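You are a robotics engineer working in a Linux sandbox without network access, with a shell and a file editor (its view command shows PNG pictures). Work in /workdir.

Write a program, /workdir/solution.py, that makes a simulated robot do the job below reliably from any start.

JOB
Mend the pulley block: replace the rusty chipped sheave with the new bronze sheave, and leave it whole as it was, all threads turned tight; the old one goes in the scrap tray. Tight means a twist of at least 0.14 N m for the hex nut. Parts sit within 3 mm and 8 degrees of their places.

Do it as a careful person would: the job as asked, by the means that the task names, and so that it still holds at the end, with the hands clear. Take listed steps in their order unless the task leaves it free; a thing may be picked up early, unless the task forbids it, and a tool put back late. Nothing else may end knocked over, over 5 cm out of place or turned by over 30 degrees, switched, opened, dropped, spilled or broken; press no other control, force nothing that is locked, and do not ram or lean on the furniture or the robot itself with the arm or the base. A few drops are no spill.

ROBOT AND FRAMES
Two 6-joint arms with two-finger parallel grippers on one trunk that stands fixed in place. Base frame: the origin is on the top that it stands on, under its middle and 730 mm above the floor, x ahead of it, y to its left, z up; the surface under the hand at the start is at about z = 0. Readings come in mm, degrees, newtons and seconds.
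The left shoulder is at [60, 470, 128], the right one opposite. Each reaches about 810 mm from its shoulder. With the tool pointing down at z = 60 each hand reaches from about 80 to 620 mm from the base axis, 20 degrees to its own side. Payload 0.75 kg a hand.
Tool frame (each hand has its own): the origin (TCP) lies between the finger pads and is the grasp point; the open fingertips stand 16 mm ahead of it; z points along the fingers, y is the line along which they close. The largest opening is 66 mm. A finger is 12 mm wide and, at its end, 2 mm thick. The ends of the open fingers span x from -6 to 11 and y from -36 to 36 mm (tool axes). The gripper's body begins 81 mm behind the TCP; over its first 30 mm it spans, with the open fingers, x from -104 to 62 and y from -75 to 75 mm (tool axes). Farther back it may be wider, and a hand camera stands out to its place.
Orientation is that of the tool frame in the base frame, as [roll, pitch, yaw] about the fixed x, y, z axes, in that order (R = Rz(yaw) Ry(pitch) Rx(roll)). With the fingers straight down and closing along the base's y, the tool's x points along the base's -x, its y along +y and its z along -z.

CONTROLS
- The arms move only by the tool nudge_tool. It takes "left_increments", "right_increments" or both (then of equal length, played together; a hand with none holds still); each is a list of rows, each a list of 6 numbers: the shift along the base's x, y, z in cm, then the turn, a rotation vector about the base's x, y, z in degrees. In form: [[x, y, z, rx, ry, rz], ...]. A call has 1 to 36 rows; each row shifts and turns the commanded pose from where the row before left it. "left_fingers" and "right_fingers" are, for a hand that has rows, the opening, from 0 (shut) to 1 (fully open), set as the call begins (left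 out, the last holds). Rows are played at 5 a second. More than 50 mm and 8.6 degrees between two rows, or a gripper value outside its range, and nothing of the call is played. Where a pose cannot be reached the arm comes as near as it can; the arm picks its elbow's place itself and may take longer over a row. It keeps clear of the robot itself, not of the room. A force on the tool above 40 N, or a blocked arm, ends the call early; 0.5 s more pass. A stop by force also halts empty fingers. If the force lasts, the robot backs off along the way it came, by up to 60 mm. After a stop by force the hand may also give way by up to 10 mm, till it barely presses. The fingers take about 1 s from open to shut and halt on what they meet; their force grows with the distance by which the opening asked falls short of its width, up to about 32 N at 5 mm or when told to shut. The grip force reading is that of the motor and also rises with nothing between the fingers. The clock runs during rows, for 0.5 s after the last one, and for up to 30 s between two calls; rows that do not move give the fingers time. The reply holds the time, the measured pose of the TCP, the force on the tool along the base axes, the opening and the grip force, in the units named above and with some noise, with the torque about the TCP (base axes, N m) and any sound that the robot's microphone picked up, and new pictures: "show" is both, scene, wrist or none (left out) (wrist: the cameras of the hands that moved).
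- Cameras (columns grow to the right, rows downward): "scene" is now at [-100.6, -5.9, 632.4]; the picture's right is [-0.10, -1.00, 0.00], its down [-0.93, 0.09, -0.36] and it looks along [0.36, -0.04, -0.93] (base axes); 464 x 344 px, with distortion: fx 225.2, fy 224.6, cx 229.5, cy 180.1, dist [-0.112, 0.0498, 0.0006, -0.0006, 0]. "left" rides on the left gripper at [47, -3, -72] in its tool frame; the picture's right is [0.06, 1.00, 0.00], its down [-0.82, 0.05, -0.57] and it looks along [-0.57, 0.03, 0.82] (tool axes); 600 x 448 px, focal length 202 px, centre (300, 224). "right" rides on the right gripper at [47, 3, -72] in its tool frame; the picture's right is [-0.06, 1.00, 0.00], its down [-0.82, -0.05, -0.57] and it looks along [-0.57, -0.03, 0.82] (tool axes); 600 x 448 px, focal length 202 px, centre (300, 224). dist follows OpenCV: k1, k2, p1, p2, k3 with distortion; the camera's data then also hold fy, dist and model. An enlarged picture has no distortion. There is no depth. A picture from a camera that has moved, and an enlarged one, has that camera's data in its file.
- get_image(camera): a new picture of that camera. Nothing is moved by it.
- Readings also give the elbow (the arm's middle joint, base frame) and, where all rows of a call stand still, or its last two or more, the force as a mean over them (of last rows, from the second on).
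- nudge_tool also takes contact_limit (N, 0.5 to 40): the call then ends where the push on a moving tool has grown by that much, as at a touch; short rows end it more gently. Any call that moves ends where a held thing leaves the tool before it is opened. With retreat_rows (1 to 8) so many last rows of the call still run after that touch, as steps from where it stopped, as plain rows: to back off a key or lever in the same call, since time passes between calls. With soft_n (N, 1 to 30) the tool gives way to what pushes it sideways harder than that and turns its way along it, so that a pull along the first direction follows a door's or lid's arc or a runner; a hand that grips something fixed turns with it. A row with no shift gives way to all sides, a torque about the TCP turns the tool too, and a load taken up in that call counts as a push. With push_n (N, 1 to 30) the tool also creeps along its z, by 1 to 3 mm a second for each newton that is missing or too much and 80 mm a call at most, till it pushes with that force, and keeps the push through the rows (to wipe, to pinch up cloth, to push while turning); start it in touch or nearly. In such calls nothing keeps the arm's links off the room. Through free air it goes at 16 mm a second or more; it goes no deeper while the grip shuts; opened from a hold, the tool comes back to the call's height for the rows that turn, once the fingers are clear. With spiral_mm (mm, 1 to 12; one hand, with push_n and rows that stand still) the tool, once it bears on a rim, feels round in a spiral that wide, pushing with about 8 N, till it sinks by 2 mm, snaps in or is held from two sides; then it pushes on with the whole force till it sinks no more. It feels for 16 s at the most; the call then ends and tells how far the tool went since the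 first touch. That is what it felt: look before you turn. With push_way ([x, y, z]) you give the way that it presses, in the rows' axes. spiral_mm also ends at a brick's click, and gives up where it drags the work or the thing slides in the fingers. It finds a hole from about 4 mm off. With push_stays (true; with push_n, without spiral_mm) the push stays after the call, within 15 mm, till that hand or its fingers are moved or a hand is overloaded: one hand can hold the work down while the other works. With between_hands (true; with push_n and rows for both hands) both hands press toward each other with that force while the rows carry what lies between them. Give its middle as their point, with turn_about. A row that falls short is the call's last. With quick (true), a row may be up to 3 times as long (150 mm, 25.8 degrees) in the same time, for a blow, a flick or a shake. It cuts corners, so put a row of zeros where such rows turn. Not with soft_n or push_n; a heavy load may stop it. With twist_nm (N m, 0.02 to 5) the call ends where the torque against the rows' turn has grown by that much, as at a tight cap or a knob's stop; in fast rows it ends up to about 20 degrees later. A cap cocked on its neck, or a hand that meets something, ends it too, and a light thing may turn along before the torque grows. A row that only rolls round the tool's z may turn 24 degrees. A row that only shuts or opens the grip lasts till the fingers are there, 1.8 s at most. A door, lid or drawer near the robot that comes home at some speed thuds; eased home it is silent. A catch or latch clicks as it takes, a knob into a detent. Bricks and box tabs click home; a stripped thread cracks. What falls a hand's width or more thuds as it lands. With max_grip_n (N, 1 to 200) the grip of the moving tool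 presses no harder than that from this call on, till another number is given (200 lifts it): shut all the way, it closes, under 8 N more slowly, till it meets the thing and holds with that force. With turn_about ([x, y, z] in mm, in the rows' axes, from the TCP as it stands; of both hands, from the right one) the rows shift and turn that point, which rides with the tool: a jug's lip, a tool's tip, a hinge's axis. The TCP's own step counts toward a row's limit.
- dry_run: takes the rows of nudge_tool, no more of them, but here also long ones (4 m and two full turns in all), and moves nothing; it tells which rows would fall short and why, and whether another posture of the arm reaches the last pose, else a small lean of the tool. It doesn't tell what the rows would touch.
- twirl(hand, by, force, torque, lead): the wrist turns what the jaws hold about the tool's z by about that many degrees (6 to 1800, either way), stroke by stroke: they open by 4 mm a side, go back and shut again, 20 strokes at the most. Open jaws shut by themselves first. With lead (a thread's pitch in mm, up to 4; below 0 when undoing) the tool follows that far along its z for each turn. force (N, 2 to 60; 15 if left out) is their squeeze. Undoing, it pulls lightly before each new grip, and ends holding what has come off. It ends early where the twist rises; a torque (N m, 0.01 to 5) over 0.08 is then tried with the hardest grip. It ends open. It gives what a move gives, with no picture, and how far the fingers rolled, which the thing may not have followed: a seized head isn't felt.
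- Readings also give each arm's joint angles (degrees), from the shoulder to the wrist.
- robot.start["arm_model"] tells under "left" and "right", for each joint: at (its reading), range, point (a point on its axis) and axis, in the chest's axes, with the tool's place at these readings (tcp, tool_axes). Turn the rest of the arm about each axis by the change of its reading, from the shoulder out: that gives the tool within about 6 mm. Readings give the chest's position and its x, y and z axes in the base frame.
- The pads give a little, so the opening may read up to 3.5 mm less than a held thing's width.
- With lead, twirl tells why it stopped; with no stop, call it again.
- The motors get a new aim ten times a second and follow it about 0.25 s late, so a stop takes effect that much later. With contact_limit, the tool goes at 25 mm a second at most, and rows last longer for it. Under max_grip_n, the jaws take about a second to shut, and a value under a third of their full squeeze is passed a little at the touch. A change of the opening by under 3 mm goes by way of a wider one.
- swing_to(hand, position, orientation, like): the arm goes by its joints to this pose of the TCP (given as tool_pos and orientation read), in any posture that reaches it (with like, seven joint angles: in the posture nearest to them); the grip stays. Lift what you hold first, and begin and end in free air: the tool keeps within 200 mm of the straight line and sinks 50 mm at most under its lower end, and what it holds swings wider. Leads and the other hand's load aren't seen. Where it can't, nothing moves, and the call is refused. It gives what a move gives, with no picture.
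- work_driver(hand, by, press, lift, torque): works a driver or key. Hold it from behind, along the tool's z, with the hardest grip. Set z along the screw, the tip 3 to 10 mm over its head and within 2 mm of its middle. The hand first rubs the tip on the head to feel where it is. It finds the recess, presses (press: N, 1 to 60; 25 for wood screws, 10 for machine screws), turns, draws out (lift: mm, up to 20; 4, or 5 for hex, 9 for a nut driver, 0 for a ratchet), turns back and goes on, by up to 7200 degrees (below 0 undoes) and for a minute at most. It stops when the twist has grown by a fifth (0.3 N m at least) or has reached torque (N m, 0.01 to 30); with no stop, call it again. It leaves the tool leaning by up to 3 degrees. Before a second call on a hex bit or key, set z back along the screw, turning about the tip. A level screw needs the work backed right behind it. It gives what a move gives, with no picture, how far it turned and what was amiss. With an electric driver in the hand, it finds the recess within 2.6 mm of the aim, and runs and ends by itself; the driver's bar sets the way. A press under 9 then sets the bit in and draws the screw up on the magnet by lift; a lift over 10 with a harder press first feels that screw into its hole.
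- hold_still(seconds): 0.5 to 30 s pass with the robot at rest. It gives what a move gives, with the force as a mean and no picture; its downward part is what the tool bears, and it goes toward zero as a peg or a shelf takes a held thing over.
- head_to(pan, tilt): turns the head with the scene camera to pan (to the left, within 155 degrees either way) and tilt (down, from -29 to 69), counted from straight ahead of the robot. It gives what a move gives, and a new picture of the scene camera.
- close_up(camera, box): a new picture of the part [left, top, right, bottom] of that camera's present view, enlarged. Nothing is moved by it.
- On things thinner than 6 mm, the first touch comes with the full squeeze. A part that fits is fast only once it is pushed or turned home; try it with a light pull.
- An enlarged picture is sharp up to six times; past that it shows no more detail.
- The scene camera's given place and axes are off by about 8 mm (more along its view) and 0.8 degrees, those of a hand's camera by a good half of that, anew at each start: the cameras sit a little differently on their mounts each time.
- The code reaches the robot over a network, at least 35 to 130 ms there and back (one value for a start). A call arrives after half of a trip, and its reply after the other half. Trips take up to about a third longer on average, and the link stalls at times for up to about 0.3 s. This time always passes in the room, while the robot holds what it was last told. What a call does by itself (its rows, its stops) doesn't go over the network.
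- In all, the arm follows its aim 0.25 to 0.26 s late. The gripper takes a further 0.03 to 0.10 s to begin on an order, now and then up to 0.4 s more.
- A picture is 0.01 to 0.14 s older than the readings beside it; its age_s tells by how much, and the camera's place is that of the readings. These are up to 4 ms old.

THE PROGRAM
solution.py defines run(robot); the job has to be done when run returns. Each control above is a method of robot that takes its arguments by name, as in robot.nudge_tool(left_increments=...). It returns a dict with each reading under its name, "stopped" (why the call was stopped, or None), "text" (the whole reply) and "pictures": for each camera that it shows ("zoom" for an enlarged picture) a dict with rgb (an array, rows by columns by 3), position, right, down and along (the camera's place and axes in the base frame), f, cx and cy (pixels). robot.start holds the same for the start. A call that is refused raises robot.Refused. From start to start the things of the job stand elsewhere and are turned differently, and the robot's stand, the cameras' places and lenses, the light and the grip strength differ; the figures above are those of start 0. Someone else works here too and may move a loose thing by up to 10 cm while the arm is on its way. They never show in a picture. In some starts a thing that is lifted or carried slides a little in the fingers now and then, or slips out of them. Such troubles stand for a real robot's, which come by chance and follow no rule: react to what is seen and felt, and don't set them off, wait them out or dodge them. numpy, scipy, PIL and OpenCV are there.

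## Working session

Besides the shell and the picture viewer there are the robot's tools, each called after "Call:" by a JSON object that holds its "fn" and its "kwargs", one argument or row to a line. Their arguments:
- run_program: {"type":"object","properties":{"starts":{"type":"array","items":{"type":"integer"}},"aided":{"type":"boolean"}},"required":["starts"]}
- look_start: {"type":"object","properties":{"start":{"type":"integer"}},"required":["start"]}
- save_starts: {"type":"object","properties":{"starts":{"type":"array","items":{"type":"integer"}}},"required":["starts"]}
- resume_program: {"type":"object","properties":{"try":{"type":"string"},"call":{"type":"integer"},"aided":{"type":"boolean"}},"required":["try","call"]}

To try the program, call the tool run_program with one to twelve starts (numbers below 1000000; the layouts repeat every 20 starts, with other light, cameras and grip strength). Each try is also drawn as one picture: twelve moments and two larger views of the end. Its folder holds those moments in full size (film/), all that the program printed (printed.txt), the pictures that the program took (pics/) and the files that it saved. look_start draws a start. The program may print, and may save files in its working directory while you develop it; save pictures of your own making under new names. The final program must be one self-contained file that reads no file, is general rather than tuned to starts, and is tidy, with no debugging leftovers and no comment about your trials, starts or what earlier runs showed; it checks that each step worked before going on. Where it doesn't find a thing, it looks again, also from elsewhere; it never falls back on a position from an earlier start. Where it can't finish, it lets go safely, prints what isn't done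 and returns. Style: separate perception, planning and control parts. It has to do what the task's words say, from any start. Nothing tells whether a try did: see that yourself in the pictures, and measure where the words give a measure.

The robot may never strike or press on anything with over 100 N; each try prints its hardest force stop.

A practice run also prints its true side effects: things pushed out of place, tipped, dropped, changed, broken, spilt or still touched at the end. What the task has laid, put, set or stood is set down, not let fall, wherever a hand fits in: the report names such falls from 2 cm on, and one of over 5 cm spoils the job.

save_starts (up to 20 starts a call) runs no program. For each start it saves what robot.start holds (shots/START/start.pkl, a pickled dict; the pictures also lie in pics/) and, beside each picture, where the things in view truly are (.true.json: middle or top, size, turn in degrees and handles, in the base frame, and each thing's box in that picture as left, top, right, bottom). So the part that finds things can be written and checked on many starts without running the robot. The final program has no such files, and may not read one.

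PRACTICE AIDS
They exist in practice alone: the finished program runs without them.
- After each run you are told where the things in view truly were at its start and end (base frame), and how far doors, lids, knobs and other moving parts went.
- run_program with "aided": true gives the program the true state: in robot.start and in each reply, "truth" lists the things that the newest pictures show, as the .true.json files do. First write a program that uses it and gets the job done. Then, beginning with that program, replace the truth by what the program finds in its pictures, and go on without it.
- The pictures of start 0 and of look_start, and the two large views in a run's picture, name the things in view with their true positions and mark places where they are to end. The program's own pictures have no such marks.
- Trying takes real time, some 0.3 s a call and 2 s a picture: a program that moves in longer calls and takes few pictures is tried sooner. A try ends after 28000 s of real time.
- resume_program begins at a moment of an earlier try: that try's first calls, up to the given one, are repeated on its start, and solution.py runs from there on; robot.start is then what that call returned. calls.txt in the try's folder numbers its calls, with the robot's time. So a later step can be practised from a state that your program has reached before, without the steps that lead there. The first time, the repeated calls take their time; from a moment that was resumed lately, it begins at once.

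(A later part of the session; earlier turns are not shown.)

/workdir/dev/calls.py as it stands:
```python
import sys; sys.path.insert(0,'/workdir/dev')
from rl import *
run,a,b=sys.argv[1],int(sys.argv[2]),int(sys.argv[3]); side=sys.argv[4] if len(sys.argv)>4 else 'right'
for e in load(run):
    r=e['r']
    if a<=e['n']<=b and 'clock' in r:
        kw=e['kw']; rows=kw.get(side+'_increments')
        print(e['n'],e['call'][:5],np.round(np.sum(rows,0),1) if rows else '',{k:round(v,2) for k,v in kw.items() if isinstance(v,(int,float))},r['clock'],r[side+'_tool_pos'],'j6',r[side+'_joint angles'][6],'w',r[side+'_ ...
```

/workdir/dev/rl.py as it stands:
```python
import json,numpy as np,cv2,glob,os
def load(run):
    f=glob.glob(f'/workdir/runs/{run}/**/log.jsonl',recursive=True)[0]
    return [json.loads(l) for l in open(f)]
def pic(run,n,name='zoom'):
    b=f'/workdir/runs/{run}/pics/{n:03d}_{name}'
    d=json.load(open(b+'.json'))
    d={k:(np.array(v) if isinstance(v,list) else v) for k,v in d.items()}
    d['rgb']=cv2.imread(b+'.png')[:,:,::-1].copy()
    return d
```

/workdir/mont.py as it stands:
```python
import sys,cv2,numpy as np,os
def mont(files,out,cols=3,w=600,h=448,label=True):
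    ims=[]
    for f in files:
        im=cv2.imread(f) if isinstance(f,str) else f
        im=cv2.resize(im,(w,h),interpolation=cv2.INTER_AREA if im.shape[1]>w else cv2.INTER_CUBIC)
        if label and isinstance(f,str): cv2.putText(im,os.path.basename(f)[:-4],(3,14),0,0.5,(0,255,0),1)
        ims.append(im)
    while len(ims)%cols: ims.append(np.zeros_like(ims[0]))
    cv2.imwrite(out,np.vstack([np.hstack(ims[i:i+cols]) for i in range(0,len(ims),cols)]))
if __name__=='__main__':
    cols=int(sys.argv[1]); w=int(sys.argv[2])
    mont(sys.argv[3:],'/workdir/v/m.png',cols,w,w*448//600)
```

```bash
cd /workdir && f(){ ls runs/016_start$1/fit_$2_* | head -1; }; python3 mont.py 4 400 $(f 14 167) $(f 14 251) $(f 17 221) $(f 17 224) $(f 28 085) $(f 28 090) $(f 28 091) $(f 28 100); python3 dev/calls.py 016_start28 50 59 | cut -c1-150; python3 dev/calls.py 016_start28 86 89| cut -c1-150;  awk '/STEP screw the first/{f=1} f' runs/016_start20/out.txt | grep -E "^(stroke|lift|While|entered)|nut turn|look pul" | sed -E 's/ +/ /g; s/(\.[0-9]{2})[0-9]+/\1/g; s/look pulley block at//; s/moved.*tool//' | sed -n '12,62p'
```

```text
50 nudge [0. 0. 0. 0. 0. 0.] {'right_fingers': 0.0} 84.3 [419.2, -26.5, 60.2] j6 133.8 w 12.1 32.9 F [7.9, 10.9, 4.1] M [-0.19, 0.18, -0.01]
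51 nudge [ 0.000e+00  0.000e+00  1.000e-01 -1.800e+01  6.700e+00  2.994e+02] {} 87.8 [418.6, -26.8, 62.1] j6 -165.4 w 12.1 33.2 F [-12.9, -14.9, -7.8]
52 nudge [0. 0. 0. 0. 0. 0.] {'right_fingers': 0.33} 88.8 [419.8, -26.3, 64.6] j6 -166.3 w 22.0 0.0 F [-11.6, -13.4, -3.1] M [0.26, -0.09, 0.03]
53 nudge [   0.     0.     0.    18.    -6.7 -299.4] {} 92.0 [420.3, -26.3, 64.4] j6 133.1 w 22.0 0.0 F [-2.0, -2.9, 0.2] M [0.03, -0.06, 0.0]
54 nudge [0. 0. 0. 0. 0. 0.] {'right_fingers': 0.0} 93.0 [419.8, -26.0, 64.4] j6 133.9 w 12.1 33.5 F [-5.6, -6.7, 0.6] M [0.11, -0.05, 0.01]
55 nudge [ 0.000e+00  0.000e+00  1.000e-01 -1.800e+01  6.700e+00  2.994e+02] {} 96.5 [420.0, -26.4, 64.6] j6 -165.4 w 12.1 33.4 F [-5.6, -7.7, -0.1] M
56 nudge [0. 0. 0. 0. 0. 0.] {'right_fingers': 0.33} 97.5 [420.2, -26.4, 64.7] j6 -165.8 w 22.0 0.0 F [-6.1, -8.8, -2.9] M [0.18, -0.05, -0.02]
57 nudge [   0.     0.     0.    18.    -6.7 -299.4] {} 100.7 [420.6, -26.0, 66.4] j6 133.2 w 22.0 0.0 F [-7.3, -9.4, -1.7] M [0.09, 0.0, 0.02]
58 nudge [0. 0. 0. 0. 0. 0.] {'right_fingers': 0.0} 102.0 [420.6, -25.7, 67.0] j6 133.6 w 0.0 25.5 F [-1.7, -1.5, 0.7] M [-0.13, 0.19, -0.01]
59 nudge [0. 0. 0. 0. 0. 0.] {'right_fingers': 0.48} 103.2 [420.7, -25.7, 66.9] j6 133.7 w 31.9 0.1 F [-4.0, -4.7, -1.0] M [0.08, -0.09, 0.04]
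86 nudge [0. 0. 0. 0. 0. 0.] {'right_fingers': 0.0} 141.4 [420.7, -26.2, 62.3] j6 133.7 w 12.1 33.1 F [-6.2, -8.4, 0.3] M [0.14, -0.22, 0.03]
87 nudge [ 0.000e+00  0.000e+00  1.000e-01 -1.860e+01  8.600e+00  2.993e+02] {} 145.1 [421.7, -24.9, 67.3] j6 -165.6 w 12.1 33.0 F [0.8, 1.3, 1.8] M [
88 nudge [0. 0. 0. 0. 0. 0.] {'right_fingers': 0.33} 146.3 [421.8, -24.9, 67.2] j6 -165.7 w 22.0 0.0 F [-1.2, -2.4, 1.1] M [-0.1, 0.15, -0.03]
89 nudge [   0.     0.     0.    18.6   -8.6 -299.3] {} 149.5 [420.8, -25.5, 63.7] j6 133.0 w 22.0 0.1 F [3.0, 4.4, 0.8] M [0.14, -0.06, -0.02]
stroke True 4.7 63.6 64.5 -0.00 12.2
stroke True 4.08 63.4 64.4 0.01 12.2
 [340]  [106.2 81.8] -75.2  z 63.9 tilt 0.8
lift 4.07 4.65
 [341] nut turn -10.8
stroke True 4.03 61.6 64.8 0.01 12.2
stroke True 3.41 61.5 64.4 0.05 12.2
stroke True 2.79 61.2 64.5 -0.01 12.2
 [357]  [106.3 82.5] -75.2  z 61.3 tilt 0.9
lift 2.79 3.15
 [358] nut turn -11.7
stroke True 2.53 60.8 64.8 0.04 12.2
 [363]  [106.5 82.2] -75.2  z 61.2 tilt 0.8
lift 2.53 2.17
 [364] nut turn -10.8
stroke True 1.55 60.7 64.7 0.03 12.2
 [369]  [106.9 81.4] -74.9  z 61.0 tilt 1.0
lift 1.55 1.76
 [370] nut turn -11.7
stroke True 1.2 60.7 47.6 -0.03 12.2
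 [375]  [106.9 81.9] -75.1  z 60.6 tilt 0.7
lift 1.20 1.07
 [376] nut turn 5.9
stroke True 0.4 59.3 64.5 0.06 12.2
 [387]  [107. 83.4] -75.3  z 59.3 tilt 1.2
lift 0.39 0.53
 [388] nut turn -11.0
stroke True -0.08 59.0 64.7 -0.01 12.2
 [394]  [107. 83.5] -75.3  z 59.4 tilt 1.6
lift -0.08 -0.13
 [395] nut turn -11.0
stroke False -0.1 59.4 -85.6 0.03 12.2
 [400]  [107.3 83.4] -75.5  z 59.4 tilt 1.7
lift -0.10 -0.33
 [401] nut turn 21.1
stroke True -0.07 57.4 -66.0 0.15 13.5
stroke False -0.12 57.6 -49.5 0.00 0.0
 [409]  [112.1 79.6] -75.9  z 58.3 tilt 3.2
lift -0.12 0.07
 [410] nut turn 17.6
stroke False 0.04 56.8 -12.3 0.05 12.5
 [421]  [111.8 79.6] -76.0  z 56.7 tilt 0.9
lift 0.04 -0.23
 [422] nut turn 13.1
stroke False -0.03 56.6 -8.9 0.06 12.5
 [431]  [111.6 79.8] -76.1  z 56.6 tilt 1.0
lift -0.03 -0.18
 [432] nut turn 11.0
stroke False -0.03 56.4 -5.3 0.08 12.8
 [441]  [112.2 80.2] -76.5  z 56.4 tilt 1.2
lift -0.03 -0.31
```

View /workdir/v/m.png

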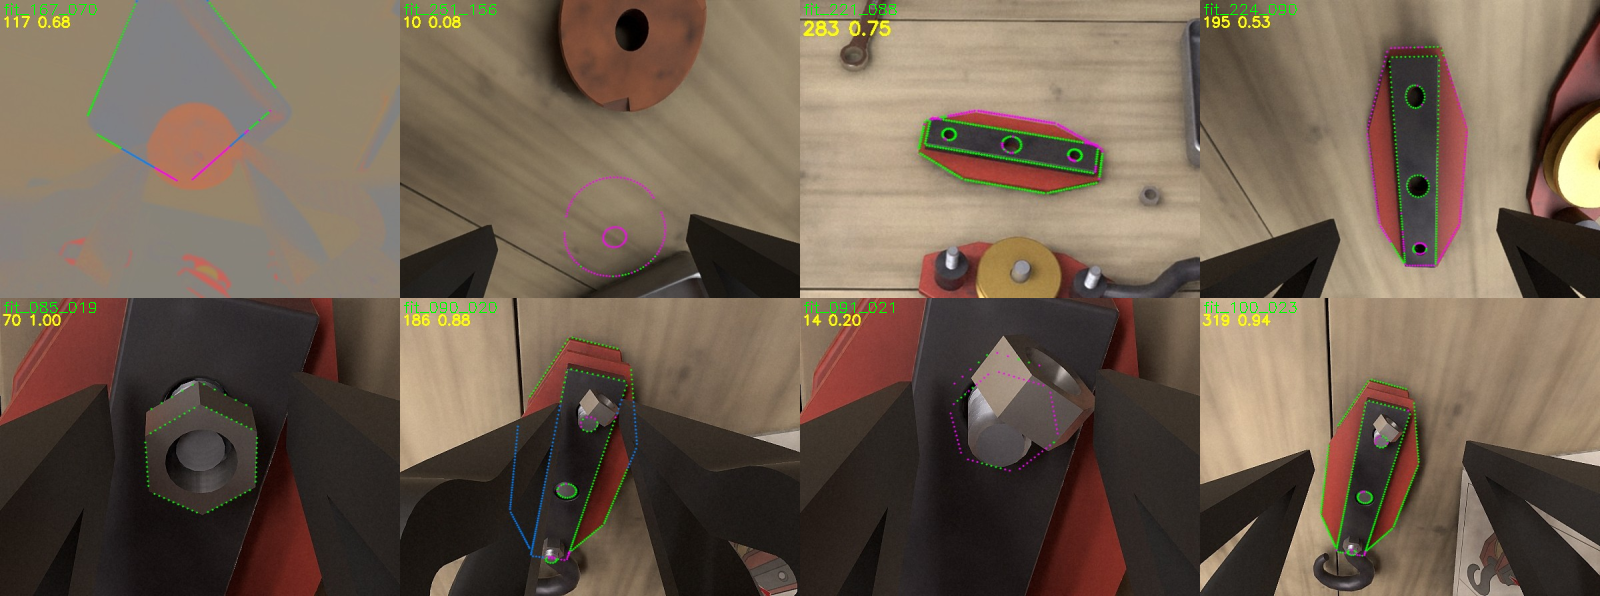

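```bash
cd /workdir && wc -l src/*.py && cat src/00_header.py src/10_geometry.py src/30_arm.py
```

```text
    5 src/00_header.py
  138 src/10_geometry.py
  208 src/20_vision.py
  148 src/22_shapes.py
  106 src/23_things.py
  293 src/24_handcam.py
  100 src/27_planning.py
  263 src/30_arm.py
  392 src/40_hand.py
  125 src/50_job.py
 1778 total
"""Mends a pulley block: takes it apart, scraps its rusty sheave, fits the bronze one and screws it together again.

Perception fits outlines of the parts to the pictures. Planning chooses hands, headings, routes and free
spots. Control moves the soft arms by sight and touch. The job ties them together and repeats a step that fails.
"""
import cv2
import numpy as np
from scipy.spatial.transform import Rotation

# ======================================================================================
# Geometry and kinematics (mm; angles in radians unless a name or docstring says degrees)
# ======================================================================================

DEG = np.pi / 180
UP = np.array([0.0, 0.0, 1.0])
JOINTS = [0, 1, 3, 4, 5, 6]  # the six real joints among the seven readings


def exp_rot(vector):
    return Rotation.from_rotvec(vector).as_matrix()


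def log_rot(matrix):
    return Rotation.from_matrix(matrix).as_rotvec()


def pose(position=(0, 0, 0), rotation=np.eye(3)):
    result = np.eye(4)
    result[:3, :3] = rotation
    result[:3, 3] = position
    return result


def inverse(frame):
    return pose(-frame[:3, :3].T @ frame[:3, 3], frame[:3, :3].T)


def apply(frame, points):
    return np.asarray(points, float) @ frame[:3, :3].T + frame[:3, 3]


def level(xy, yaw=0.0, z=0.0):
    """Pose of a thing that lies flat."""
    return pose((xy[0], xy[1], z), exp_rot(UP * yaw))


def pointing_down(xy, z, yaw):
    """Tool pose with the fingers down and the tool's x (the camera's side) heading along yaw."""
    return pose((xy[0], xy[1], z), exp_rot(UP * yaw) @ np.diag([1.0, -1.0, -1.0]))


def raised(frame, height):
    return pose(UP * height) @ frame


def heading(frame):
    return np.arctan2(frame[1, 0], frame[0, 0])


def direction(yaw):
    return np.array([np.cos(yaw), np.sin(yaw)])


def wrap(angle, period=2 * np.pi):
    return (angle + period / 2) % period - period / 2


def distance(a, b):
    return float(np.linalg.norm(np.asarray(a)[:2] - np.asarray(b)[:2]))


def difference(target, frame):
    """Shift and rotation vector, in base axes, that take frame to target."""
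    return np.r_[target[:3, 3] - frame[:3, 3], log_rot(target[:3, :3] @ frame[:3, :3].T)]


def displaced(frame, step):
    return pose(frame[:3, 3] + step[:3], exp_rot(step[3:]) @ frame[:3, :3])


def box_around(frame, half_x, half_y, top):
    return apply(frame, [(x, y, z) for x in (-half_x, half_x) for y in (-half_y, half_y) for z in (0, top)])


def polygon(radius, count):
    return radius * direction(np.arange(count) * 2 * np.pi / count).T


def rectangle(half_x, half_y):
    return np.array([(1, -1), (1, 1), (-1, 1), (-1, -1)]) * (half_x, half_y)


def tilt(frame):
    return np.arccos(min(1.0, abs(frame[2, 2])))


class Chain:
    """Forward and inverse kinematics of one arm."""

    def __init__(self, start, side):
        model = start["arm_model"][side]
        chest = np.array(start["chest position"])
        axes, tool_axes = np.array(model["axis"])[JOINTS], np.array(model["tool_axes"])
        self.senses = np.r_[np.ones(5), np.sign(axes[5] @ tool_axes[2])]  # the last joint counts about the tool's z
        self.rest = self.angles_of(model["at"])
        self.limits = np.array(model["range"])[JOINTS] * DEG
        self.points = np.array(model["point"])[JOINTS] + chest
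        self.axes = axes * (self.senses / np.linalg.norm(axes, axis=1))[:, None]
        self.tool = pose(np.array(model["tcp"]) + chest, exp_rot(log_rot(tool_axes.T)))
        self.shoulder = self.points[1]
        self.hand_length = np.linalg.norm(self.tool[:3, 3] - self.points[4])
        self.length = np.linalg.norm(self.points[2] - self.shoulder) + np.linalg.norm(self.points[4] - self.points[2])

    def angles_of(self, readings):
        return np.array(readings)[JOINTS] * self.senses * DEG

    def forward(self, angles):
        """Tool pose and Jacobian."""
        frame, axes, points = np.eye(4), [], []
        for axis, point, turn in zip(self.axes, self.points, exp_rot(self.axes * (angles - self.rest)[:, None])):
            axes.append(frame[:3, :3] @ axis)
            points.append(apply(frame, point))
            frame = frame @ pose(point - turn @ point, turn)
        frame = frame @ self.tool
        return frame, np.vstack([np.cross(axes, frame[:3, 3] - points).T, np.transpose(axes)])

    def solve(self, target, seed):
        """Joint angles near seed that reach target, or None."""
        angles = np.array(seed, float)
        for _ in range(60):
            frame, jacobian = self.forward(angles)
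            step = np.linalg.lstsq(jacobian, difference(target, frame), rcond=None)[0]
            size = np.abs(step).max()
            if size < 1e-6:
                return angles
            angles += step * min(1.0, 0.3 / size)
        return None

    def spare_reach(self, target):
        """How much farther the wrist could go from the shoulder with the tool at target."""
        wrist = target[:3, 3] - target[:3, 2] * self.hand_length
        return self.length - np.linalg.norm(wrist - self.shoulder)


# ======================================================================================
# Control: one arm with soft, sticky joints and readings that are a little off
# ======================================================================================

FULL_OPENING = 66.0
STILL = [0.0] * 6


class Trouble(Exception):
    """A step of the job did not work."""


class Link:
    """The robot, and its newest readings."""

    def __init__(self, robot):
        self.robot = robot
        self.start = self.readings = robot.start

    def call(self, control, **arguments):
        try:
            reply = getattr(self.robot, control)(**arguments)
        except self.robot.Refused as refusal:
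            raise Trouble(f"{control} was refused: {refusal}") from refusal
        if "clock" in reply:
            self.readings = reply
        return reply


class Arm:
    """Moves one tool to true poses. The errors of its readings are kept up to date by its HandCamera."""

    SAG = np.array([0, 0.003, 0.0012, 0, 0, 0]) * DEG  # per mm of the tool's lever about the joint
    GIVE = np.array([0, 0.00022, 0.00025, 0, 0, 0]) * DEG  # the same, per newton of load
    BAND = np.array([0.12, 0.35, 0.25, 0.17, 0.28, 0.15]) * DEG
    SCATTER = np.array([0.09, 0.15, 0.18, 0.13, 0.15, 0.15]) * DEG
    RUN_UP = np.array([0.4, 0.5, 0.6, 0.6, 0.6, 0.6]) * DEG

    def __init__(self, link, side):
        self.link, self.side = link, side
        self.chain = Chain(link.readings, side)
        self.errors = np.zeros(9)  # of the six joints' readings, and of the shoulder's place
        self.load = 0.0  # weight in the hand, N
        self.extra_sag = np.zeros(6)
        self.command = None  # the joint command in force, where it is known

    def reading(self, name):
        return np.array(self.link.readings[f"{self.side}_{name}"], float)

    @property
    def opening(self):
        return float(self.reading("gripper_width"))

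    @property
    def twist(self):
        """The torque (N m) with which the tool turns clockwise what it holds."""
        return -float(self.reading("wrist_torque") @ self.tool[:3, 2])

    @property
    def angles(self):
        """Joint readings, refined by the finer reading of the tool's pose."""
        coarse = self.chain.angles_of(self.reading("joint angles"))
        rotation = Rotation.from_euler("xyz", self.reading("orientation"), degrees=True).as_matrix()
        frame, jacobian = self.chain.forward(coarse)
        weights = np.r_[[1 / 0.1] * 3, [1 / (0.05 * DEG)] * 3]
        system = np.vstack([jacobian * weights[:, None], np.eye(6) / (0.04 * DEG)])
        misses = np.r_[difference(pose(self.reading("tool_pos"), rotation), frame) * weights, np.zeros(6)]
        return coarse + np.linalg.lstsq(system, misses, rcond=None)[0]

    def tool_at(self, angles, errors):
        return pose(errors[6:]) @ self.chain.forward(angles + errors[:6])[0]

    @property
    def tool(self):
        """Best knowledge of the tool's true pose."""
        return self.tool_at(self.angles, self.errors)

    def shift_frame(self, shift):
        """Shifts the arm's idea of where it stands, within reason, to agree with the scene camera's. Returns that move."""
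        before = self.errors[6:8].copy()
        self.errors[6:8] = np.clip(before + shift, -35, 35)
        return level(self.errors[6:8] - before)

    def angles_for(self, target):
        """Joint readings that put the tool truly at target, or None where it is out of reach."""
        angles = self.chain.solve(pose(-self.errors[6:]) @ target, self.seed(target))
        if angles is None:
            return None
        angles -= self.errors[:6]
        angles[5] = wrap(angles[5])
        margin = np.array([3, 3, 6, 3, 3, 2]) * DEG
        within = (angles > self.chain.limits[:, 0] + margin) & (angles < self.chain.limits[:, 1] - margin)
        return angles if within.all() else None

    def spare_reach(self, target):
        return self.chain.spare_reach(pose(-self.errors[6:]) @ target)

    def seed(self, target):
        """An elbow-up posture that faces target with the tool's x heading as target's does."""
        reach = target[:3, 3] - self.chain.shoulder
        rest = self.chain.tool[:3, 3] - self.chain.shoulder
        swing = wrap(np.arctan2(reach[1], reach[0]) - np.arctan2(rest[1], rest[0]))
        angles = np.array([self.chain.rest[0] + swing * self.chain.axes[0, 2], 20 * DEG, 80 * DEG, 0, 80 * DEG, 0])
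        frame, jacobian = self.chain.forward(angles)
        angles[5] = wrap(heading(target) - heading(frame)) * np.sign(jacobian[5, 5])
        return angles

    def nudge(self, rows, **options):
        if "opening" in options:
            options[f"{self.side}_fingers"] = float(np.clip(options.pop("opening") / FULL_OPENING, 0, 1))
        return self.link.call("nudge_tool", **{f"{self.side}_increments": [list(map(float, row)) for row in rows]},
                              **options)

    def path_to(self, target, via, step):
        """Joint readings along the way through the points via to target, a row apart."""
        first, last, start = self.angles, self.angles_for(target), self.tool
        if last is None:
            raise Trouble(f"the {self.side} arm cannot reach {np.round(target[:3, 3])}")
        corners = np.array([start[:3, 3], *via, target[:3, 3]])
        lengths = np.cumsum(np.r_[0, np.linalg.norm(np.diff(corners, axis=0), axis=1)])
        swing = difference(self.tool_at(np.r_[last[:5], first[5]], self.errors), start)[3:]
        turn = np.linalg.norm(swing) + abs(last[5] - first[5])
        count = int(np.ceil(max(lengths[-1] / step, turn / (7.5 * DEG), 1e-3)))
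        path = [first]
        for share in np.arange(1, count) / count:
            guess = first + share * (last - first)
            position = [np.interp(share * lengths[-1], lengths, values) for values in corners.T]
            between = pose(position - self.errors[6:], exp_rot(share * swing) @ start[:3, :3])
            angles = self.chain.solve(between, np.r_[guess[:5], first[5]] + self.errors[:6])
            path.append(guess if angles is None else np.r_[(angles - self.errors[:6])[:5], guess[5]])
        return np.array(path + [last])

    def rows_through(self, commands):
        frames = [self.chain.forward(command)[0] for command in commands]
        rows = []
        for before, after in zip(frames, frames[1:]):
            row = difference(after, before) / np.r_[[10.0] * 3, [DEG] * 3]
            parts = int(max(np.linalg.norm(row[:3]) / 4.9, np.linalg.norm(row[3:]) / 8.5)) + 1
            rows += [row / parts] * parts
        return rows

    def sag(self, angles):
        """How far beyond each joint its command must lie to just bear the weight."""
        levers = self.chain.forward(angles)[1][2]
        return levers * (self.SAG + self.load * self.GIVE) + self.extra_sag

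    def band(self, angles):
        """How far each joint stops short of its command by friction."""
        return self.BAND + (0.53 * self.SAG + 0.4 * self.load * self.GIVE) * np.abs(self.chain.forward(angles)[1][2])

    def synchronise(self):
        """Gives the arm a known command where it stands."""
        angles = self.angles
        self.command = angles + self.sag(angles)
        frame = self.chain.forward(self.command)[0]
        self.link.call("swing_to", hand=self.side, position=frame[:3, 3].tolist(),
                       orientation=Rotation.from_matrix(frame[:3, :3]).as_euler("xyz", degrees=True).tolist(),
                       like=self.reading("joint angles").tolist())

    def send(self, rows, command, **options):
        """Plays rows that end at this joint command. Tells whether all of them were played."""
        for first in range(0, len(rows), 36):
            reply = self.nudge(rows[first:first + 36], **options)
            if reply["stopped"] or "out of reach" in reply["text"]:
                self.synchronise()
                return False
        self.command = command
        return True

    def play(self, aims, **options):
        """Sends the joints' aims (sag not included), a row apart. Tells whether all of them were played."""
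        commands = [aim + self.sag(aim) for aim in aims]
        return self.send(self.rows_through([self.command] + commands), commands[-1], **options)

    def learn_sag(self, goal, gain):
        """Takes a share of what the joints missed in free air into their sag."""
        miss = np.clip(self.angles - goal, -0.8 * DEG, 0.8 * DEG)
        self.extra_sag = np.clip(self.extra_sag - gain * miss, -2.5 * DEG, 2.5 * DEG)

    def move(self, target, step=35.0, via=(), free=True, **options):
        """Goes to target, leading each joint by its friction. Tells whether it got there unstopped."""
        path = self.path_to(target, via, step)
        ahead = np.array([path[min(row + 2, len(path) - 1)] - path[max(row - 1, 0)] for row in range(len(path))])
        senses = np.sign(ahead) * (np.ptp(path, axis=0) > 0.08 * DEG)
        aims = [angles + sense * self.band(angles) for angles, sense in zip(path, senses)]
        done = self.play(aims + [aims[-1], path[-1]], **options)
        if done and free:
            self.learn_sag(path[-1], 0.4)
        return done

    def give(self, force):
        """By how much (mm) the tool must be sent beyond what it touches to press on it with about this force."""
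        return force * (distance(self.tool[:3, 3], self.chain.shoulder) / 430) ** 2

    def sink(self, depth, press=False):
        """Lowers the tool a little by the shoulder alone, so that the other joints stay where they stick."""
        angles = self.angles
        shoulder = np.eye(6)[1] / -self.chain.forward(angles)[1][2, 1]
        lead = np.sign(shoulder * depth) * self.band(angles)
        aims = [angles + lead + shoulder * way for way in np.linspace(0, depth, int(abs(depth) / 1.5) + 2)]
        return self.play(aims + [aims[-1], aims[-1] - lead * (not press)])

    def above(self, target, height):
        """The pose from which sinking by height ends at target."""
        way = self.chain.forward(self.angles)[1][:, 1]
        return displaced(target, way * height / way[2])

    def relax(self):
        """Ends any pressing."""
        return self.play([self.angles])

    def fingertip_miss(self, target):
        return difference(target @ pose(UP * FINGERTIP), self.tool @ pose(UP * FINGERTIP))

    def trim(self, target, tolerance):
        """One fine step toward target, by those few joints that promise the best result.

        A stuck joint cannot creep, so each of them backs off a little and slides up to its place.
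        """
        angles = self.angles
        frame, jacobian = self.chain.forward(angles)
        jacobian[:3] += np.cross(jacobian[3:].T, frame[:3, 2] * FINGERTIP).T
        miss, jacobian = self.fingertip_miss(target) / tolerance, jacobian / tolerance[:, None]
        best = np.inf, None
        for choice in range(1 if np.hypot(*miss[3:5]) < 1 else 63, 64):
            used = (choice >> np.arange(6)) & 1 == 1
            change = np.zeros(6)
            change[used] = np.linalg.lstsq(jacobian[:, used], miss, rcond=None)[0]
            cost = ((miss - jacobian @ change) ** 2).sum() + 0.4 * ((jacobian * self.SCATTER)[:, used] ** 2).sum()
            best = min(best, (cost, change), key=lambda pair: pair[0])
        change = best[1]
        sense = np.where(np.abs(change) > self.RUN_UP, np.sign(change), change != 0)
        goal, lead = angles + change, sense * self.band(angles)
        run_up = np.where(np.abs(change) > self.RUN_UP, angles + lead, goal - sense * 1.6 * self.RUN_UP - lead)
        print("goal", *np.round(np.r_[angles, goal, sense * DEG, self.extra_sag, self.band(angles)] / DEG, 2), self.load)
        if self.play([run_up, run_up, goal + lead - sense * self.RUN_UP, goal + lead, goal + lead, goal]):
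            self.learn_sag(goal, 0.55)

    def settle(self, target, across, along, lean=1.5 * DEG):
        """Trims until the fingertips are this near to where they are at target; less near, the longer it takes."""
        tolerance = np.array([across, across, along, lean, lean, lean])
        for trims in range(12):
            miss = self.fingertip_miss(target) / tolerance
            if max(np.hypot(*miss[:2]), abs(miss[2]), np.hypot(*miss[3:5]), abs(miss[5])) < max(1.0, 0.5 + trims / 5):
                return
            self.trim(target, tolerance)
        raise Trouble(f"the {self.side} hand does not get to its place")

    def roll(self, turn, rise=0.0, step=23.5 * DEG, **options):
        """Turns the last joint alone, after raising the command by rise. Tells whether it went unstopped."""
        count = max(1, int(np.ceil(abs(turn) / step)))
        frame, jacobian = self.chain.forward(self.command)
        rows = [np.r_[UP * rise / 10, 0, 0, 0]] * bool(rise) + [np.r_[0, 0, 0, jacobian[3:, 5] * turn / count / DEG]] * count
        command = self.chain.solve(raised(frame, rise), self.command)
        if command is None:
            raise Trouble(f"the {self.side} arm is at the end of its reach")
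        return self.send(rows, command + turn * np.eye(6)[5], **options)

    def set_fingers(self, opening, **options):
        self.nudge([STILL], opening=opening, **options)
        return self.opening
```

```bash
cd /workdir && cat src/40_hand.py
```

```text
class Hand:
    """An arm with its camera: takes parts, lays them down, fits them on the block and turns nuts."""

    TIGHT = 0.17  # N m beyond the wrist's own friction; the job asks for 0.14

    def __init__(self, link, side, scene):
        self.arm = Arm(link, side)
        self.camera = HandCamera(link, self.arm)
        self.scene, self.block = scene, scene.block
        self.held, self.grip = None, None  # a part, and its pose in the tool's frame
        self.rest = np.array([300.0, np.sign(self.arm.chain.shoulder[1]) * 390, 220.0])

    # -- moving and looking --

    def move(self, target, step=35.0, **options):
        if not self.arm.move(target, step, **options) or np.linalg.norm(difference(target, self.arm.tool)[:3]) > 25:
            raise Trouble(f"the {self.arm.side} arm was stopped on its way")

    def travel(self, target, **options):
        """Goes to target over everything on the table; with a part, no higher than is needed."""
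        points = route(self.arm, target[:3, 3])
        if self.held:
            points[:, 2] = [self.grip[2, 3] + carry_height(self.held, point, self.block) for point in points]
            self.rise(points[0, 2] - 5, 5.0)
        self.move(target, 25.0 if self.held else 40.0, via=points, **options)

    def rise(self, height, step=12.0):
        """Goes straight up until the tool is at this height."""
        tool = self.arm.tool
        if tool[2, 3] < height - 2:
            self.move(within_reach(self.arm, raised(tool, height - tool[2, 3])), step, free=False)

    def park(self):
        """Takes the empty hand out of the other's way and out of the scene camera's view."""
        if distance(self.arm.tool[:3, 3], self.rest) > 40:
            self.rise(LOOK_HEIGHT - 8)
            roll = np.clip(self.arm.angles[5], -160 * DEG, 160 * DEG)
            self.travel(pointing_down(self.rest, self.rest[2], heading_for(self.arm, self.rest, roll)))

    def search(self, thing):
        """Looks for the thing from a few places above the table. Tells whether it was found."""
        places = [(x, np.sign(self.rest[1]) * 130) for x in (170, 330)]
        if thing.pose is not None and distance(thing.pose[:3, 3], self.arm.chain.shoulder) < 600:
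            places.insert(0, np.clip(thing.pose[:2, 3], (170, -250), (330, 250)))
        found = False
        while places and not found:
            self.travel(within_reach(self.arm, pointing_down(places.pop(0), 170.0, 0.0)), opening=FULL_OPENING)
            found = self.scene.search(self.camera, self.camera.picture(), thing, self.camera.pose[:2, 3])
        self.park()
        return found

    def look(self, thing, doubt=4.0):
        """Looks for the thing near its known pose, past whatever is held, and updates that pose."""
        for span in doubt, doubt + 25:
            view = self.camera.look_at(thing.surroundings(thing.pose, span + 4))
            if self.held:
                view.hide_behind(self.held.hull(self.arm.tool @ self.grip))
            yaw_doubt = min(15 * DEG, span * DEG) if thing.radius > 20 else np.pi
            found = self.camera.locate(view, thing.outline, thing.pose, span, min(yaw_doubt, thing.period / 2))
            if found is not None:
                thing.pose = found
                return
        raise Trouble(f"the {thing.name} is not where it was")

    def approach(self, part, yaw):
        """Brings the empty hand from its rest to above the part, and finds the part with its own camera."""
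        thing = self.block if part.mounted else part
        target = within_reach(self.arm, pointing_down(self.block.place_of(part)[:3, 3], LOOK_HEIGHT, yaw))
        angles = self.arm.angles_for(target)
        if angles is not None and abs(angles[5] - self.arm.command[5]) > 90 * DEG:
            self.arm.roll(angles[5] - self.arm.command[5])
        self.travel(target, opening=FULL_OPENING)
        expected, doubt = thing.pose, 18.0 if self.camera.calibrated else 35.0
        if not self.camera.calibrated:
            self.camera.calibrate()
        self.look(thing, doubt)
        thing.pose = self.arm.shift_frame(expected[:2, 3] - thing.pose[:2, 3]) @ thing.pose

    def hover(self, part, yaw):
        """Goes from above the part to just over it, and looks again."""
        target = raised(part.grasp(self.block.place_of(part), yaw), part.height + 7 - part.grip_height * (not part.mounted))
        self.move(target, 12.0, via=[(*target[:2, 3], max(target[2, 3], LOOK_HEIGHT - 8))], opening=part.opening)
        self.look(self.block if part.mounted else part)

    def straddle(self, part, yaw):
        """Lowers the open fingers to either side of the part."""
        target = part.grasp(self.block.place_of(part), yaw)
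        self.arm.settle(raised(target, self.arm.tool[2, 3] - target[2, 3]), (part.opening - part.width) / 4, 4.0, 3 * DEG)
        self.move(target, 5.0)
        self.look(self.block if part.mounted else part)
        self.arm.settle(part.grasp(self.block.place_of(part), yaw), part.grip_play, 0.8)

    # -- taking and laying down --

    def shut_on(self, part):
        if abs(self.arm.set_fingers(0) - part.width) > 3.2:
            self.arm.set_fingers(max(part.opening, self.arm.opening + 8))
            raise Trouble(f"the fingers did not shut on the {part.name}")

    def hold(self, part, place):
        """Notes that the part at place is now in the fingers, which have centred it and squared it up."""
        tool = self.arm.tool
        reversed_ = len(part.turns_on_seat) == 1 and abs(wrap(heading(place) - heading(tool))) > np.pi / 2
        self.grip = inverse(tool) @ level(place[:3, 3], heading(tool) + np.pi * reversed_, place[2, 3])
        self.grip[1, 3] = 0.0
        self.held, self.arm.load, part.pose = part, part.weight, place

    def check_grip(self):
        """Measures how the part sits in the fingers."""
        if abs(self.arm.opening - self.held.width) > 5:
            raise Trouble(f"the {self.held.name} has slipped")
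        grip = self.camera.in_hand(self.held, self.grip)
        if grip is None:
            raise Trouble(f"the {self.held.name} has shifted in the fingers")
        self.grip = grip

    def take(self, part):
        """Lifts a part off the table or off the block."""
        place = self.block.place_of(part)
        turns = (0.0, np.pi) if part.mounted else np.arange(0, 2 * np.pi, 30 * DEG)
        turn = handiest(self.arm, turns, lambda turn: part.grasp(place, heading(place) + turn),
                        hindrance=lambda tool: finger_hindrance(self.scene.table, part, tool))
        yaw = heading(part.grasp(place, heading(place) + turn))
        self.approach(part, yaw)
        self.hover(part, yaw)
        self.straddle(part, yaw)
        self.shut_on(part)
        self.hold(part, self.block.place_of(part))
        self.lift()

    def lift(self):
        """Raises the part just gripped until it is clear of everything."""
        part = self.held
        self.rise(self.grip[2, 3] + carry_height(part, part.pose[:3, 3], self.block), 4.0 if part.mounted else 10.0)
        if part.mounted and (self.arm.tool @ self.grip)[2, 3] < STUD_TOP + 4:
            raise Trouble(f"the {part.name} does not come off")
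        part.mounted = False
        self.check_grip()

    def let_go(self):
        """Opens the fingers where the part now rests, and leaves it."""
        part, place = self.held, self.arm.tool @ self.grip
        self.held, self.arm.load = None, 0.0
        part.pose = level(place[:3, 3], heading(place))
        self.withdraw()

    def withdraw(self):
        """Ends any pressing, opens the fingers a little and takes them straight up."""
        self.arm.relax()
        self.arm.set_fingers(max(self.arm.opening + 12, 30))
        self.rise(LOOK_HEIGHT - 8)

    def set_down(self, place):
        """Lowers the held part onto the surface at place, until it bears on it, and lets go."""
        self.move(raised(place, 5.0) @ inverse(self.grip), 10.0)
        for _ in range(4):
            height = self.arm.tool[2, 3]
            depth = max(0.0, (self.arm.tool @ self.grip)[2, 3] - place[2, 3]) + 4.5
            self.arm.sink(depth)
            if height - self.arm.tool[2, 3] < depth - 2.5:
                break
        self.let_go()

    def carry(self, place):
        """Carries the held part to above place."""
        height = carry_height(self.held, place[:3, 3], self.block) - place[2, 3]
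        self.travel(within_reach(self.arm, raised(place, height) @ inverse(self.grip)))
        self.check_grip()

    def lay_down(self, spot):
        if self.held.period < np.pi:
            spot = level(spot[:3, 3], heading_for(self.arm, spot[:3, 3], np.clip(self.arm.angles[5], -2.5, 2.5)))
        self.carry(spot)
        self.set_down(spot)

    def lay_in(self, tray):
        def place(turn):
            return tray.pose @ level((0, 0), turn, TRAY_FLOOR)

        turn = handiest(self.arm, np.arange(45, 360, 90) * DEG, lambda turn: place(turn) @ inverse(self.grip),
                        self.arm.angles[5])
        for doubt in 30.0, 10.0:
            self.carry(place(turn))
            seen, found = self.camera.examine(tray, tray.pose, doubt, 15 * DEG)
            if seen < 0.7:
                raise Trouble(f"the {tray.name} is not where it was")
            tray.pose = level(found[:2, 3], heading(tray.pose))
        self.set_down(place(turn))

    # -- fitting parts on the block --

    def tool_over_seat(self, turn, height):
        """The tool's pose that holds the part level over its seat, its underside at this height."""
        return self.block.pose @ level(self.held.seat[:3, 3], turn, height) @ inverse(self.grip)

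    def look_past_held(self):
        """Refreshes the block's pose with the part over it. The cheek hides all but the stud under its hole."""
        if not isinstance(self.held, Cheek):
            self.look(self.block)
            return
        end = np.sign(apply(inverse(self.block.pose), self.camera.pose[:3, 3])[0])
        stud = self.camera.stud(self.block.pose @ level((end * STUD_X, 0)))
        if stud is not None:
            self.block.pose = stud @ level((-end * STUD_X, 0))

    def look_from_beside(self, turn):
        """Finds the block from a place where the held part does not hide its posts."""
        part, over = self.held, self.tool_over_seat(turn, CARRY_HIGH)
        beside = max((over @ pose(step) for step in part.steps_aside),
                     key=lambda tool: min(self.arm.spare_reach(tool), distance(tool[:3, 3], MAST) - 120))
        self.travel(within_reach(self.arm, beside))
        self.check_grip()
        self.look(self.block, 15.0)
        if isinstance(part, Nut):  # the block's pose is now the cheek's, which has some play on the studs
            stud = self.camera.stud(self.block.pose @ level(part.seat[:3, 3]))
            if stud is not None:
                part.seat = raised(inverse(self.block.pose) @ stud, NUT_SEAT)

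    def line_up(self, turn):
        """Holds the part a few mm over the posts with its holes in line with them. Returns the gap."""
        part, arm = self.held, self.arm
        self.look_from_beside(turn)
        if isinstance(part, Cheek):
            self.move(within_reach(arm, self.tool_over_seat(turn, CARRY_HIGH)), 15.0)
        target = arm.above(self.tool_over_seat(turn, part.entry), 4.5)
        self.move(target, 5.0, via=[(*target[:2, 3], arm.tool[2, 3] - 3)])
        tolerance = np.r_[0.3, 0.3, 1.5, 1.3 * DEG, 1.3 * DEG, (0.4 if len(part.holes) > 1 else 2.0) * DEG]
        for trims in range(11):
            self.look_past_held()
            entry = self.tool_over_seat(turn, part.entry)
            gap = arm.tool[2, 3] - entry[2, 3]
            misses = apply(arm.above(entry, gap) @ self.grip, part.holes) - apply(arm.tool @ self.grip, part.holes)
            if np.linalg.norm(misses[:, :2], axis=1).max() < 0.5 + 0.05 * trims and gap < 7.5 and tilt(arm.tool @ self.grip) < 2 * DEG:
                return gap
            arm.trim(arm.above(entry, np.clip(gap, 3.5, 5.0)), tolerance)
        raise Trouble(f"the {part.name} could not be lined up")

    def start_on_posts(self, roll=0.0):
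        """Puts the held part over the tips of its posts. Returns its turn on the seat."""
        part = self.held
        turn = handiest(self.arm, part.turns_on_seat, lambda turn: self.tool_over_seat(turn, part.entry), roll)
        for _ in range(4):
            self.arm.sink(self.line_up(turn) + 5.5, press=True)
            print("entered", part.entry - (self.arm.tool @ self.grip)[2, 3])
            if (self.arm.tool @ self.grip)[2, 3] < part.entry - 1.0:
                return turn
            self.rise(self.grip[2, 3] + CARRY_HIGH, 5.0)
        raise Trouble(f"the {part.name} does not go on")

    def slide_on(self):
        """Slides the held sheave or cheek down to its seat and lets go."""
        part, turn = self.held, self.start_on_posts()
        for allowed in 2.0, 4.0, 6.0:  # mm; the part may have slid down in the fingers
            self.arm.move(self.tool_over_seat(turn, part.seat[2, 3] - 2), 2.5, free=False)
            print("slid", (self.arm.tool @ self.grip)[2, 3] - part.seat[2, 3])
            if (self.arm.tool @ self.grip)[2, 3] < part.seat[2, 3] + allowed:
                part.mounted = True
                return self.let_go()
            self.arm.load = 0.0
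        raise Trouble(f"the {part.name} sticks above its seat")

    # -- turning nuts --

    def measure_nut(self, nut):
        """Sees how high the mounted nut stands, and how it is turned."""
        found = self.camera.on_stud(self.block.place_of(nut), nut.lift)
        if found is None:
            raise Trouble(f"the {nut.name} is not seen on its stud")
        print("lift", nut.lift, found[2, 3] - NUT_SEAT)
        nut.lift = float(np.clip(found[2, 3] - NUT_SEAT, 0.0, nut.THREAD))
        nut.seat = level(nut.seat[:3, 3], heading(found) - heading(self.block.pose), NUT_SEAT)

    def reach_for_nut(self, nut, sense):
        """Puts the open fingers round a mounted nut, with the wrist ready to turn in this sense."""
        place = self.block.place_of(nut)
        low, high = roll_range(self.arm, nut.grasp(place, 0.0))
        yaw = heading_for(self.arm, place[:3, 3], (low if sense > 0 else high) + sense * 36 * DEG)
        self.approach(nut, yaw)
        self.hover(nut, yaw)
        self.measure_nut(nut)
        self.straddle(nut, yaw)

    def stroke(self, nut, end, step=23.5 * DEG, **options):
        """Turns the gripped nut until the wrist is at end, following the thread. Tells whether it got there."""
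        start, height, lift = self.arm.angles[5], nut.grip_height, nut.lift
        nut.lift = min(nut.THREAD, lift - (end - start) / (2 * np.pi) * nut.PITCH)
        done = self.arm.roll(end - self.arm.command[5], nut.grip_height - height, step, **options)
        nut.lift = min(nut.THREAD, lift - (self.arm.angles[5] - start) / (2 * np.pi) * nut.PITCH)
        print("stroke", done, round(nut.lift, 2), self.arm.tool[2, 3].round(1), round(self.arm.angles[5] / DEG, 1), round(self.arm.twist, 3), self.arm.opening)
        return done

    def regrip(self, nut, end, recentre):
        """Opens, turns the wrist by whole flats toward end and shuts on the nut again."""
        arm = self.arm
        arm.set_fingers(22)
        if abs(end - arm.command[5]) >= nut.period:
            arm.roll(np.trunc((end - arm.command[5]) / nut.period) * nut.period)
        if recentre:
            self.look(self.block)
            self.measure_nut(nut)
            target = nut.grasp(self.block.place_of(nut), heading(arm.tool))
            miss = arm.fingertip_miss(target)
            print("recentre", miss[:3], miss[3:] / DEG)
            if abs(miss[5]) > 3 * DEG:
                beyond = abs(arm.command[5] - miss[5]) > ROLL_LIMIT
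                arm.roll(-miss[5] + beyond * np.sign(miss[5]) * nut.period)
            if np.hypot(*miss[:2]) > 1.3 or abs(miss[2]) > (1.5 if nut.lift > 1.5 else 0.8):
                arm.set_fingers(nut.opening)
                arm.settle(pointing_down(target[:3, 3], target[2, 3], heading(arm.tool)), 0.8, 0.7, 2 * DEG)
        self.shut_on(nut)

    def comes_away(self):
        """Tries the gripped nut with a light pull."""
        height, pull = self.arm.tool[2, 3], self.arm.give(6.0) + 2
        self.arm.sink(-pull, press=True)
        print("pull", pull, self.arm.tool[2, 3] - height, self.arm.reading("wrist_force"))
        if self.arm.tool[2, 3] < height + pull / 2:
            self.arm.relax()
            return False
        return True

    def unscrew(self, nut):
        """Turns a nut off its stud and lifts it."""
        arm = self.arm
        self.reach_for_nut(nut, -1)
        low, high = roll_range(arm, arm.tool)
        self.shut_on(nut)
        self.stroke(nut, arm.command[5] - 12 * DEG, 3 * DEG)
        remaining = (nut.THREAD + 0.7 - nut.lift) / nut.PITCH * 2 * np.pi
        for count in range(24):
            remaining -= arm.command[5] - low
            if not self.stroke(nut, low):
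                break
            if remaining < 0 and self.comes_away():
                self.hold(nut, level(self.block.place_of(nut)[:3, 3], 0.0, arm.tool[2, 3] - FINGERTIP - 1))
                return self.lift()
            self.regrip(nut, high, count % 3 == 0 or remaining < high - low)
        raise Trouble(f"the {nut.name} does not come off")

    def start_nut(self):
        """Sets the held nut on its stud and gives it its first turn."""
        nut = self.held
        self.start_on_posts(-100 * DEG)
        nut.mounted, nut.lift, self.held = True, nut.THREAD, None
        self.stroke(nut, roll_range(self.arm, self.arm.tool)[1], 15 * DEG, twist_nm=0.12)
        self.arm.relax()

    def run_down(self, nut, end):
        """One stroke down the thread: fast while the nut is well above the cheek. Tells whether it ran freely."""
        free_run = (nut.lift - 1.2) / nut.PITCH * 2 * np.pi
        if free_run > 20 * DEG:
            return self.stroke(nut, min(end, self.arm.command[5] + free_run), twist_nm=0.12)
        return self.stroke(nut, end, 4.5 * DEG, twist_nm=0.075)

    def pull_round(self, nut):
        """A short turn of the seated nut, bearing down so that the block stays put. Tells whether the twist got high.

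        The twist either ends the turn or, in a weak grip, forces the fingers apart. Fingertips that
        rub on the cheek would add to it, so it counts only if they are clear.
        """
        arm, width = self.arm, self.arm.opening
        arm.sink(arm.give(9.0), press=True)
        stopped = not self.stroke(nut, arm.command[5] + 20 * DEG, 5 * DEG, twist_nm=self.TIGHT)
        hard = (stopped or arm.opening > width + 0.6) and arm.tool[2, 3] > NUT_SEAT + FINGERTIP + 1.0
        if not stopped:
            arm.relax()
        return hard

    def screw_down(self, nut):
        """Runs the gripped nut down its thread, and pulls it round until it has twice taken the twist and hardly yields."""
        arm = self.arm
        low, high = roll_range(arm, arm.tool)
        seated, jams, hard_pulls, turn = False, 0, 0, 0.0
        for count in range(36):
            spent = arm.command[5] > high - 30 * DEG
            if spent or seated:
                self.regrip(nut, low if spent else arm.command[5], count % 3 == 0 or nut.lift < 3)
            if not seated:
                stopped = not self.run_down(nut, high)
                seated = stopped and nut.lift < 2
                jams = jams + 1 if stopped else 0
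                if jams > 3:
                    break
            elif hard_pulls >= 2 and abs(wrap(heading(nut.seat) - turn, nut.period)) < 6 * DEG and nut.lift < 2.5:
                return self.withdraw()
            else:
                turn, start = heading(nut.seat), arm.command[5]
                hard = self.pull_round(nut)
                hard_pulls += hard
                seated = hard or arm.command[5] < start + 19 * DEG
        raise Trouble(f"the {nut.name} does not come down tight")
```

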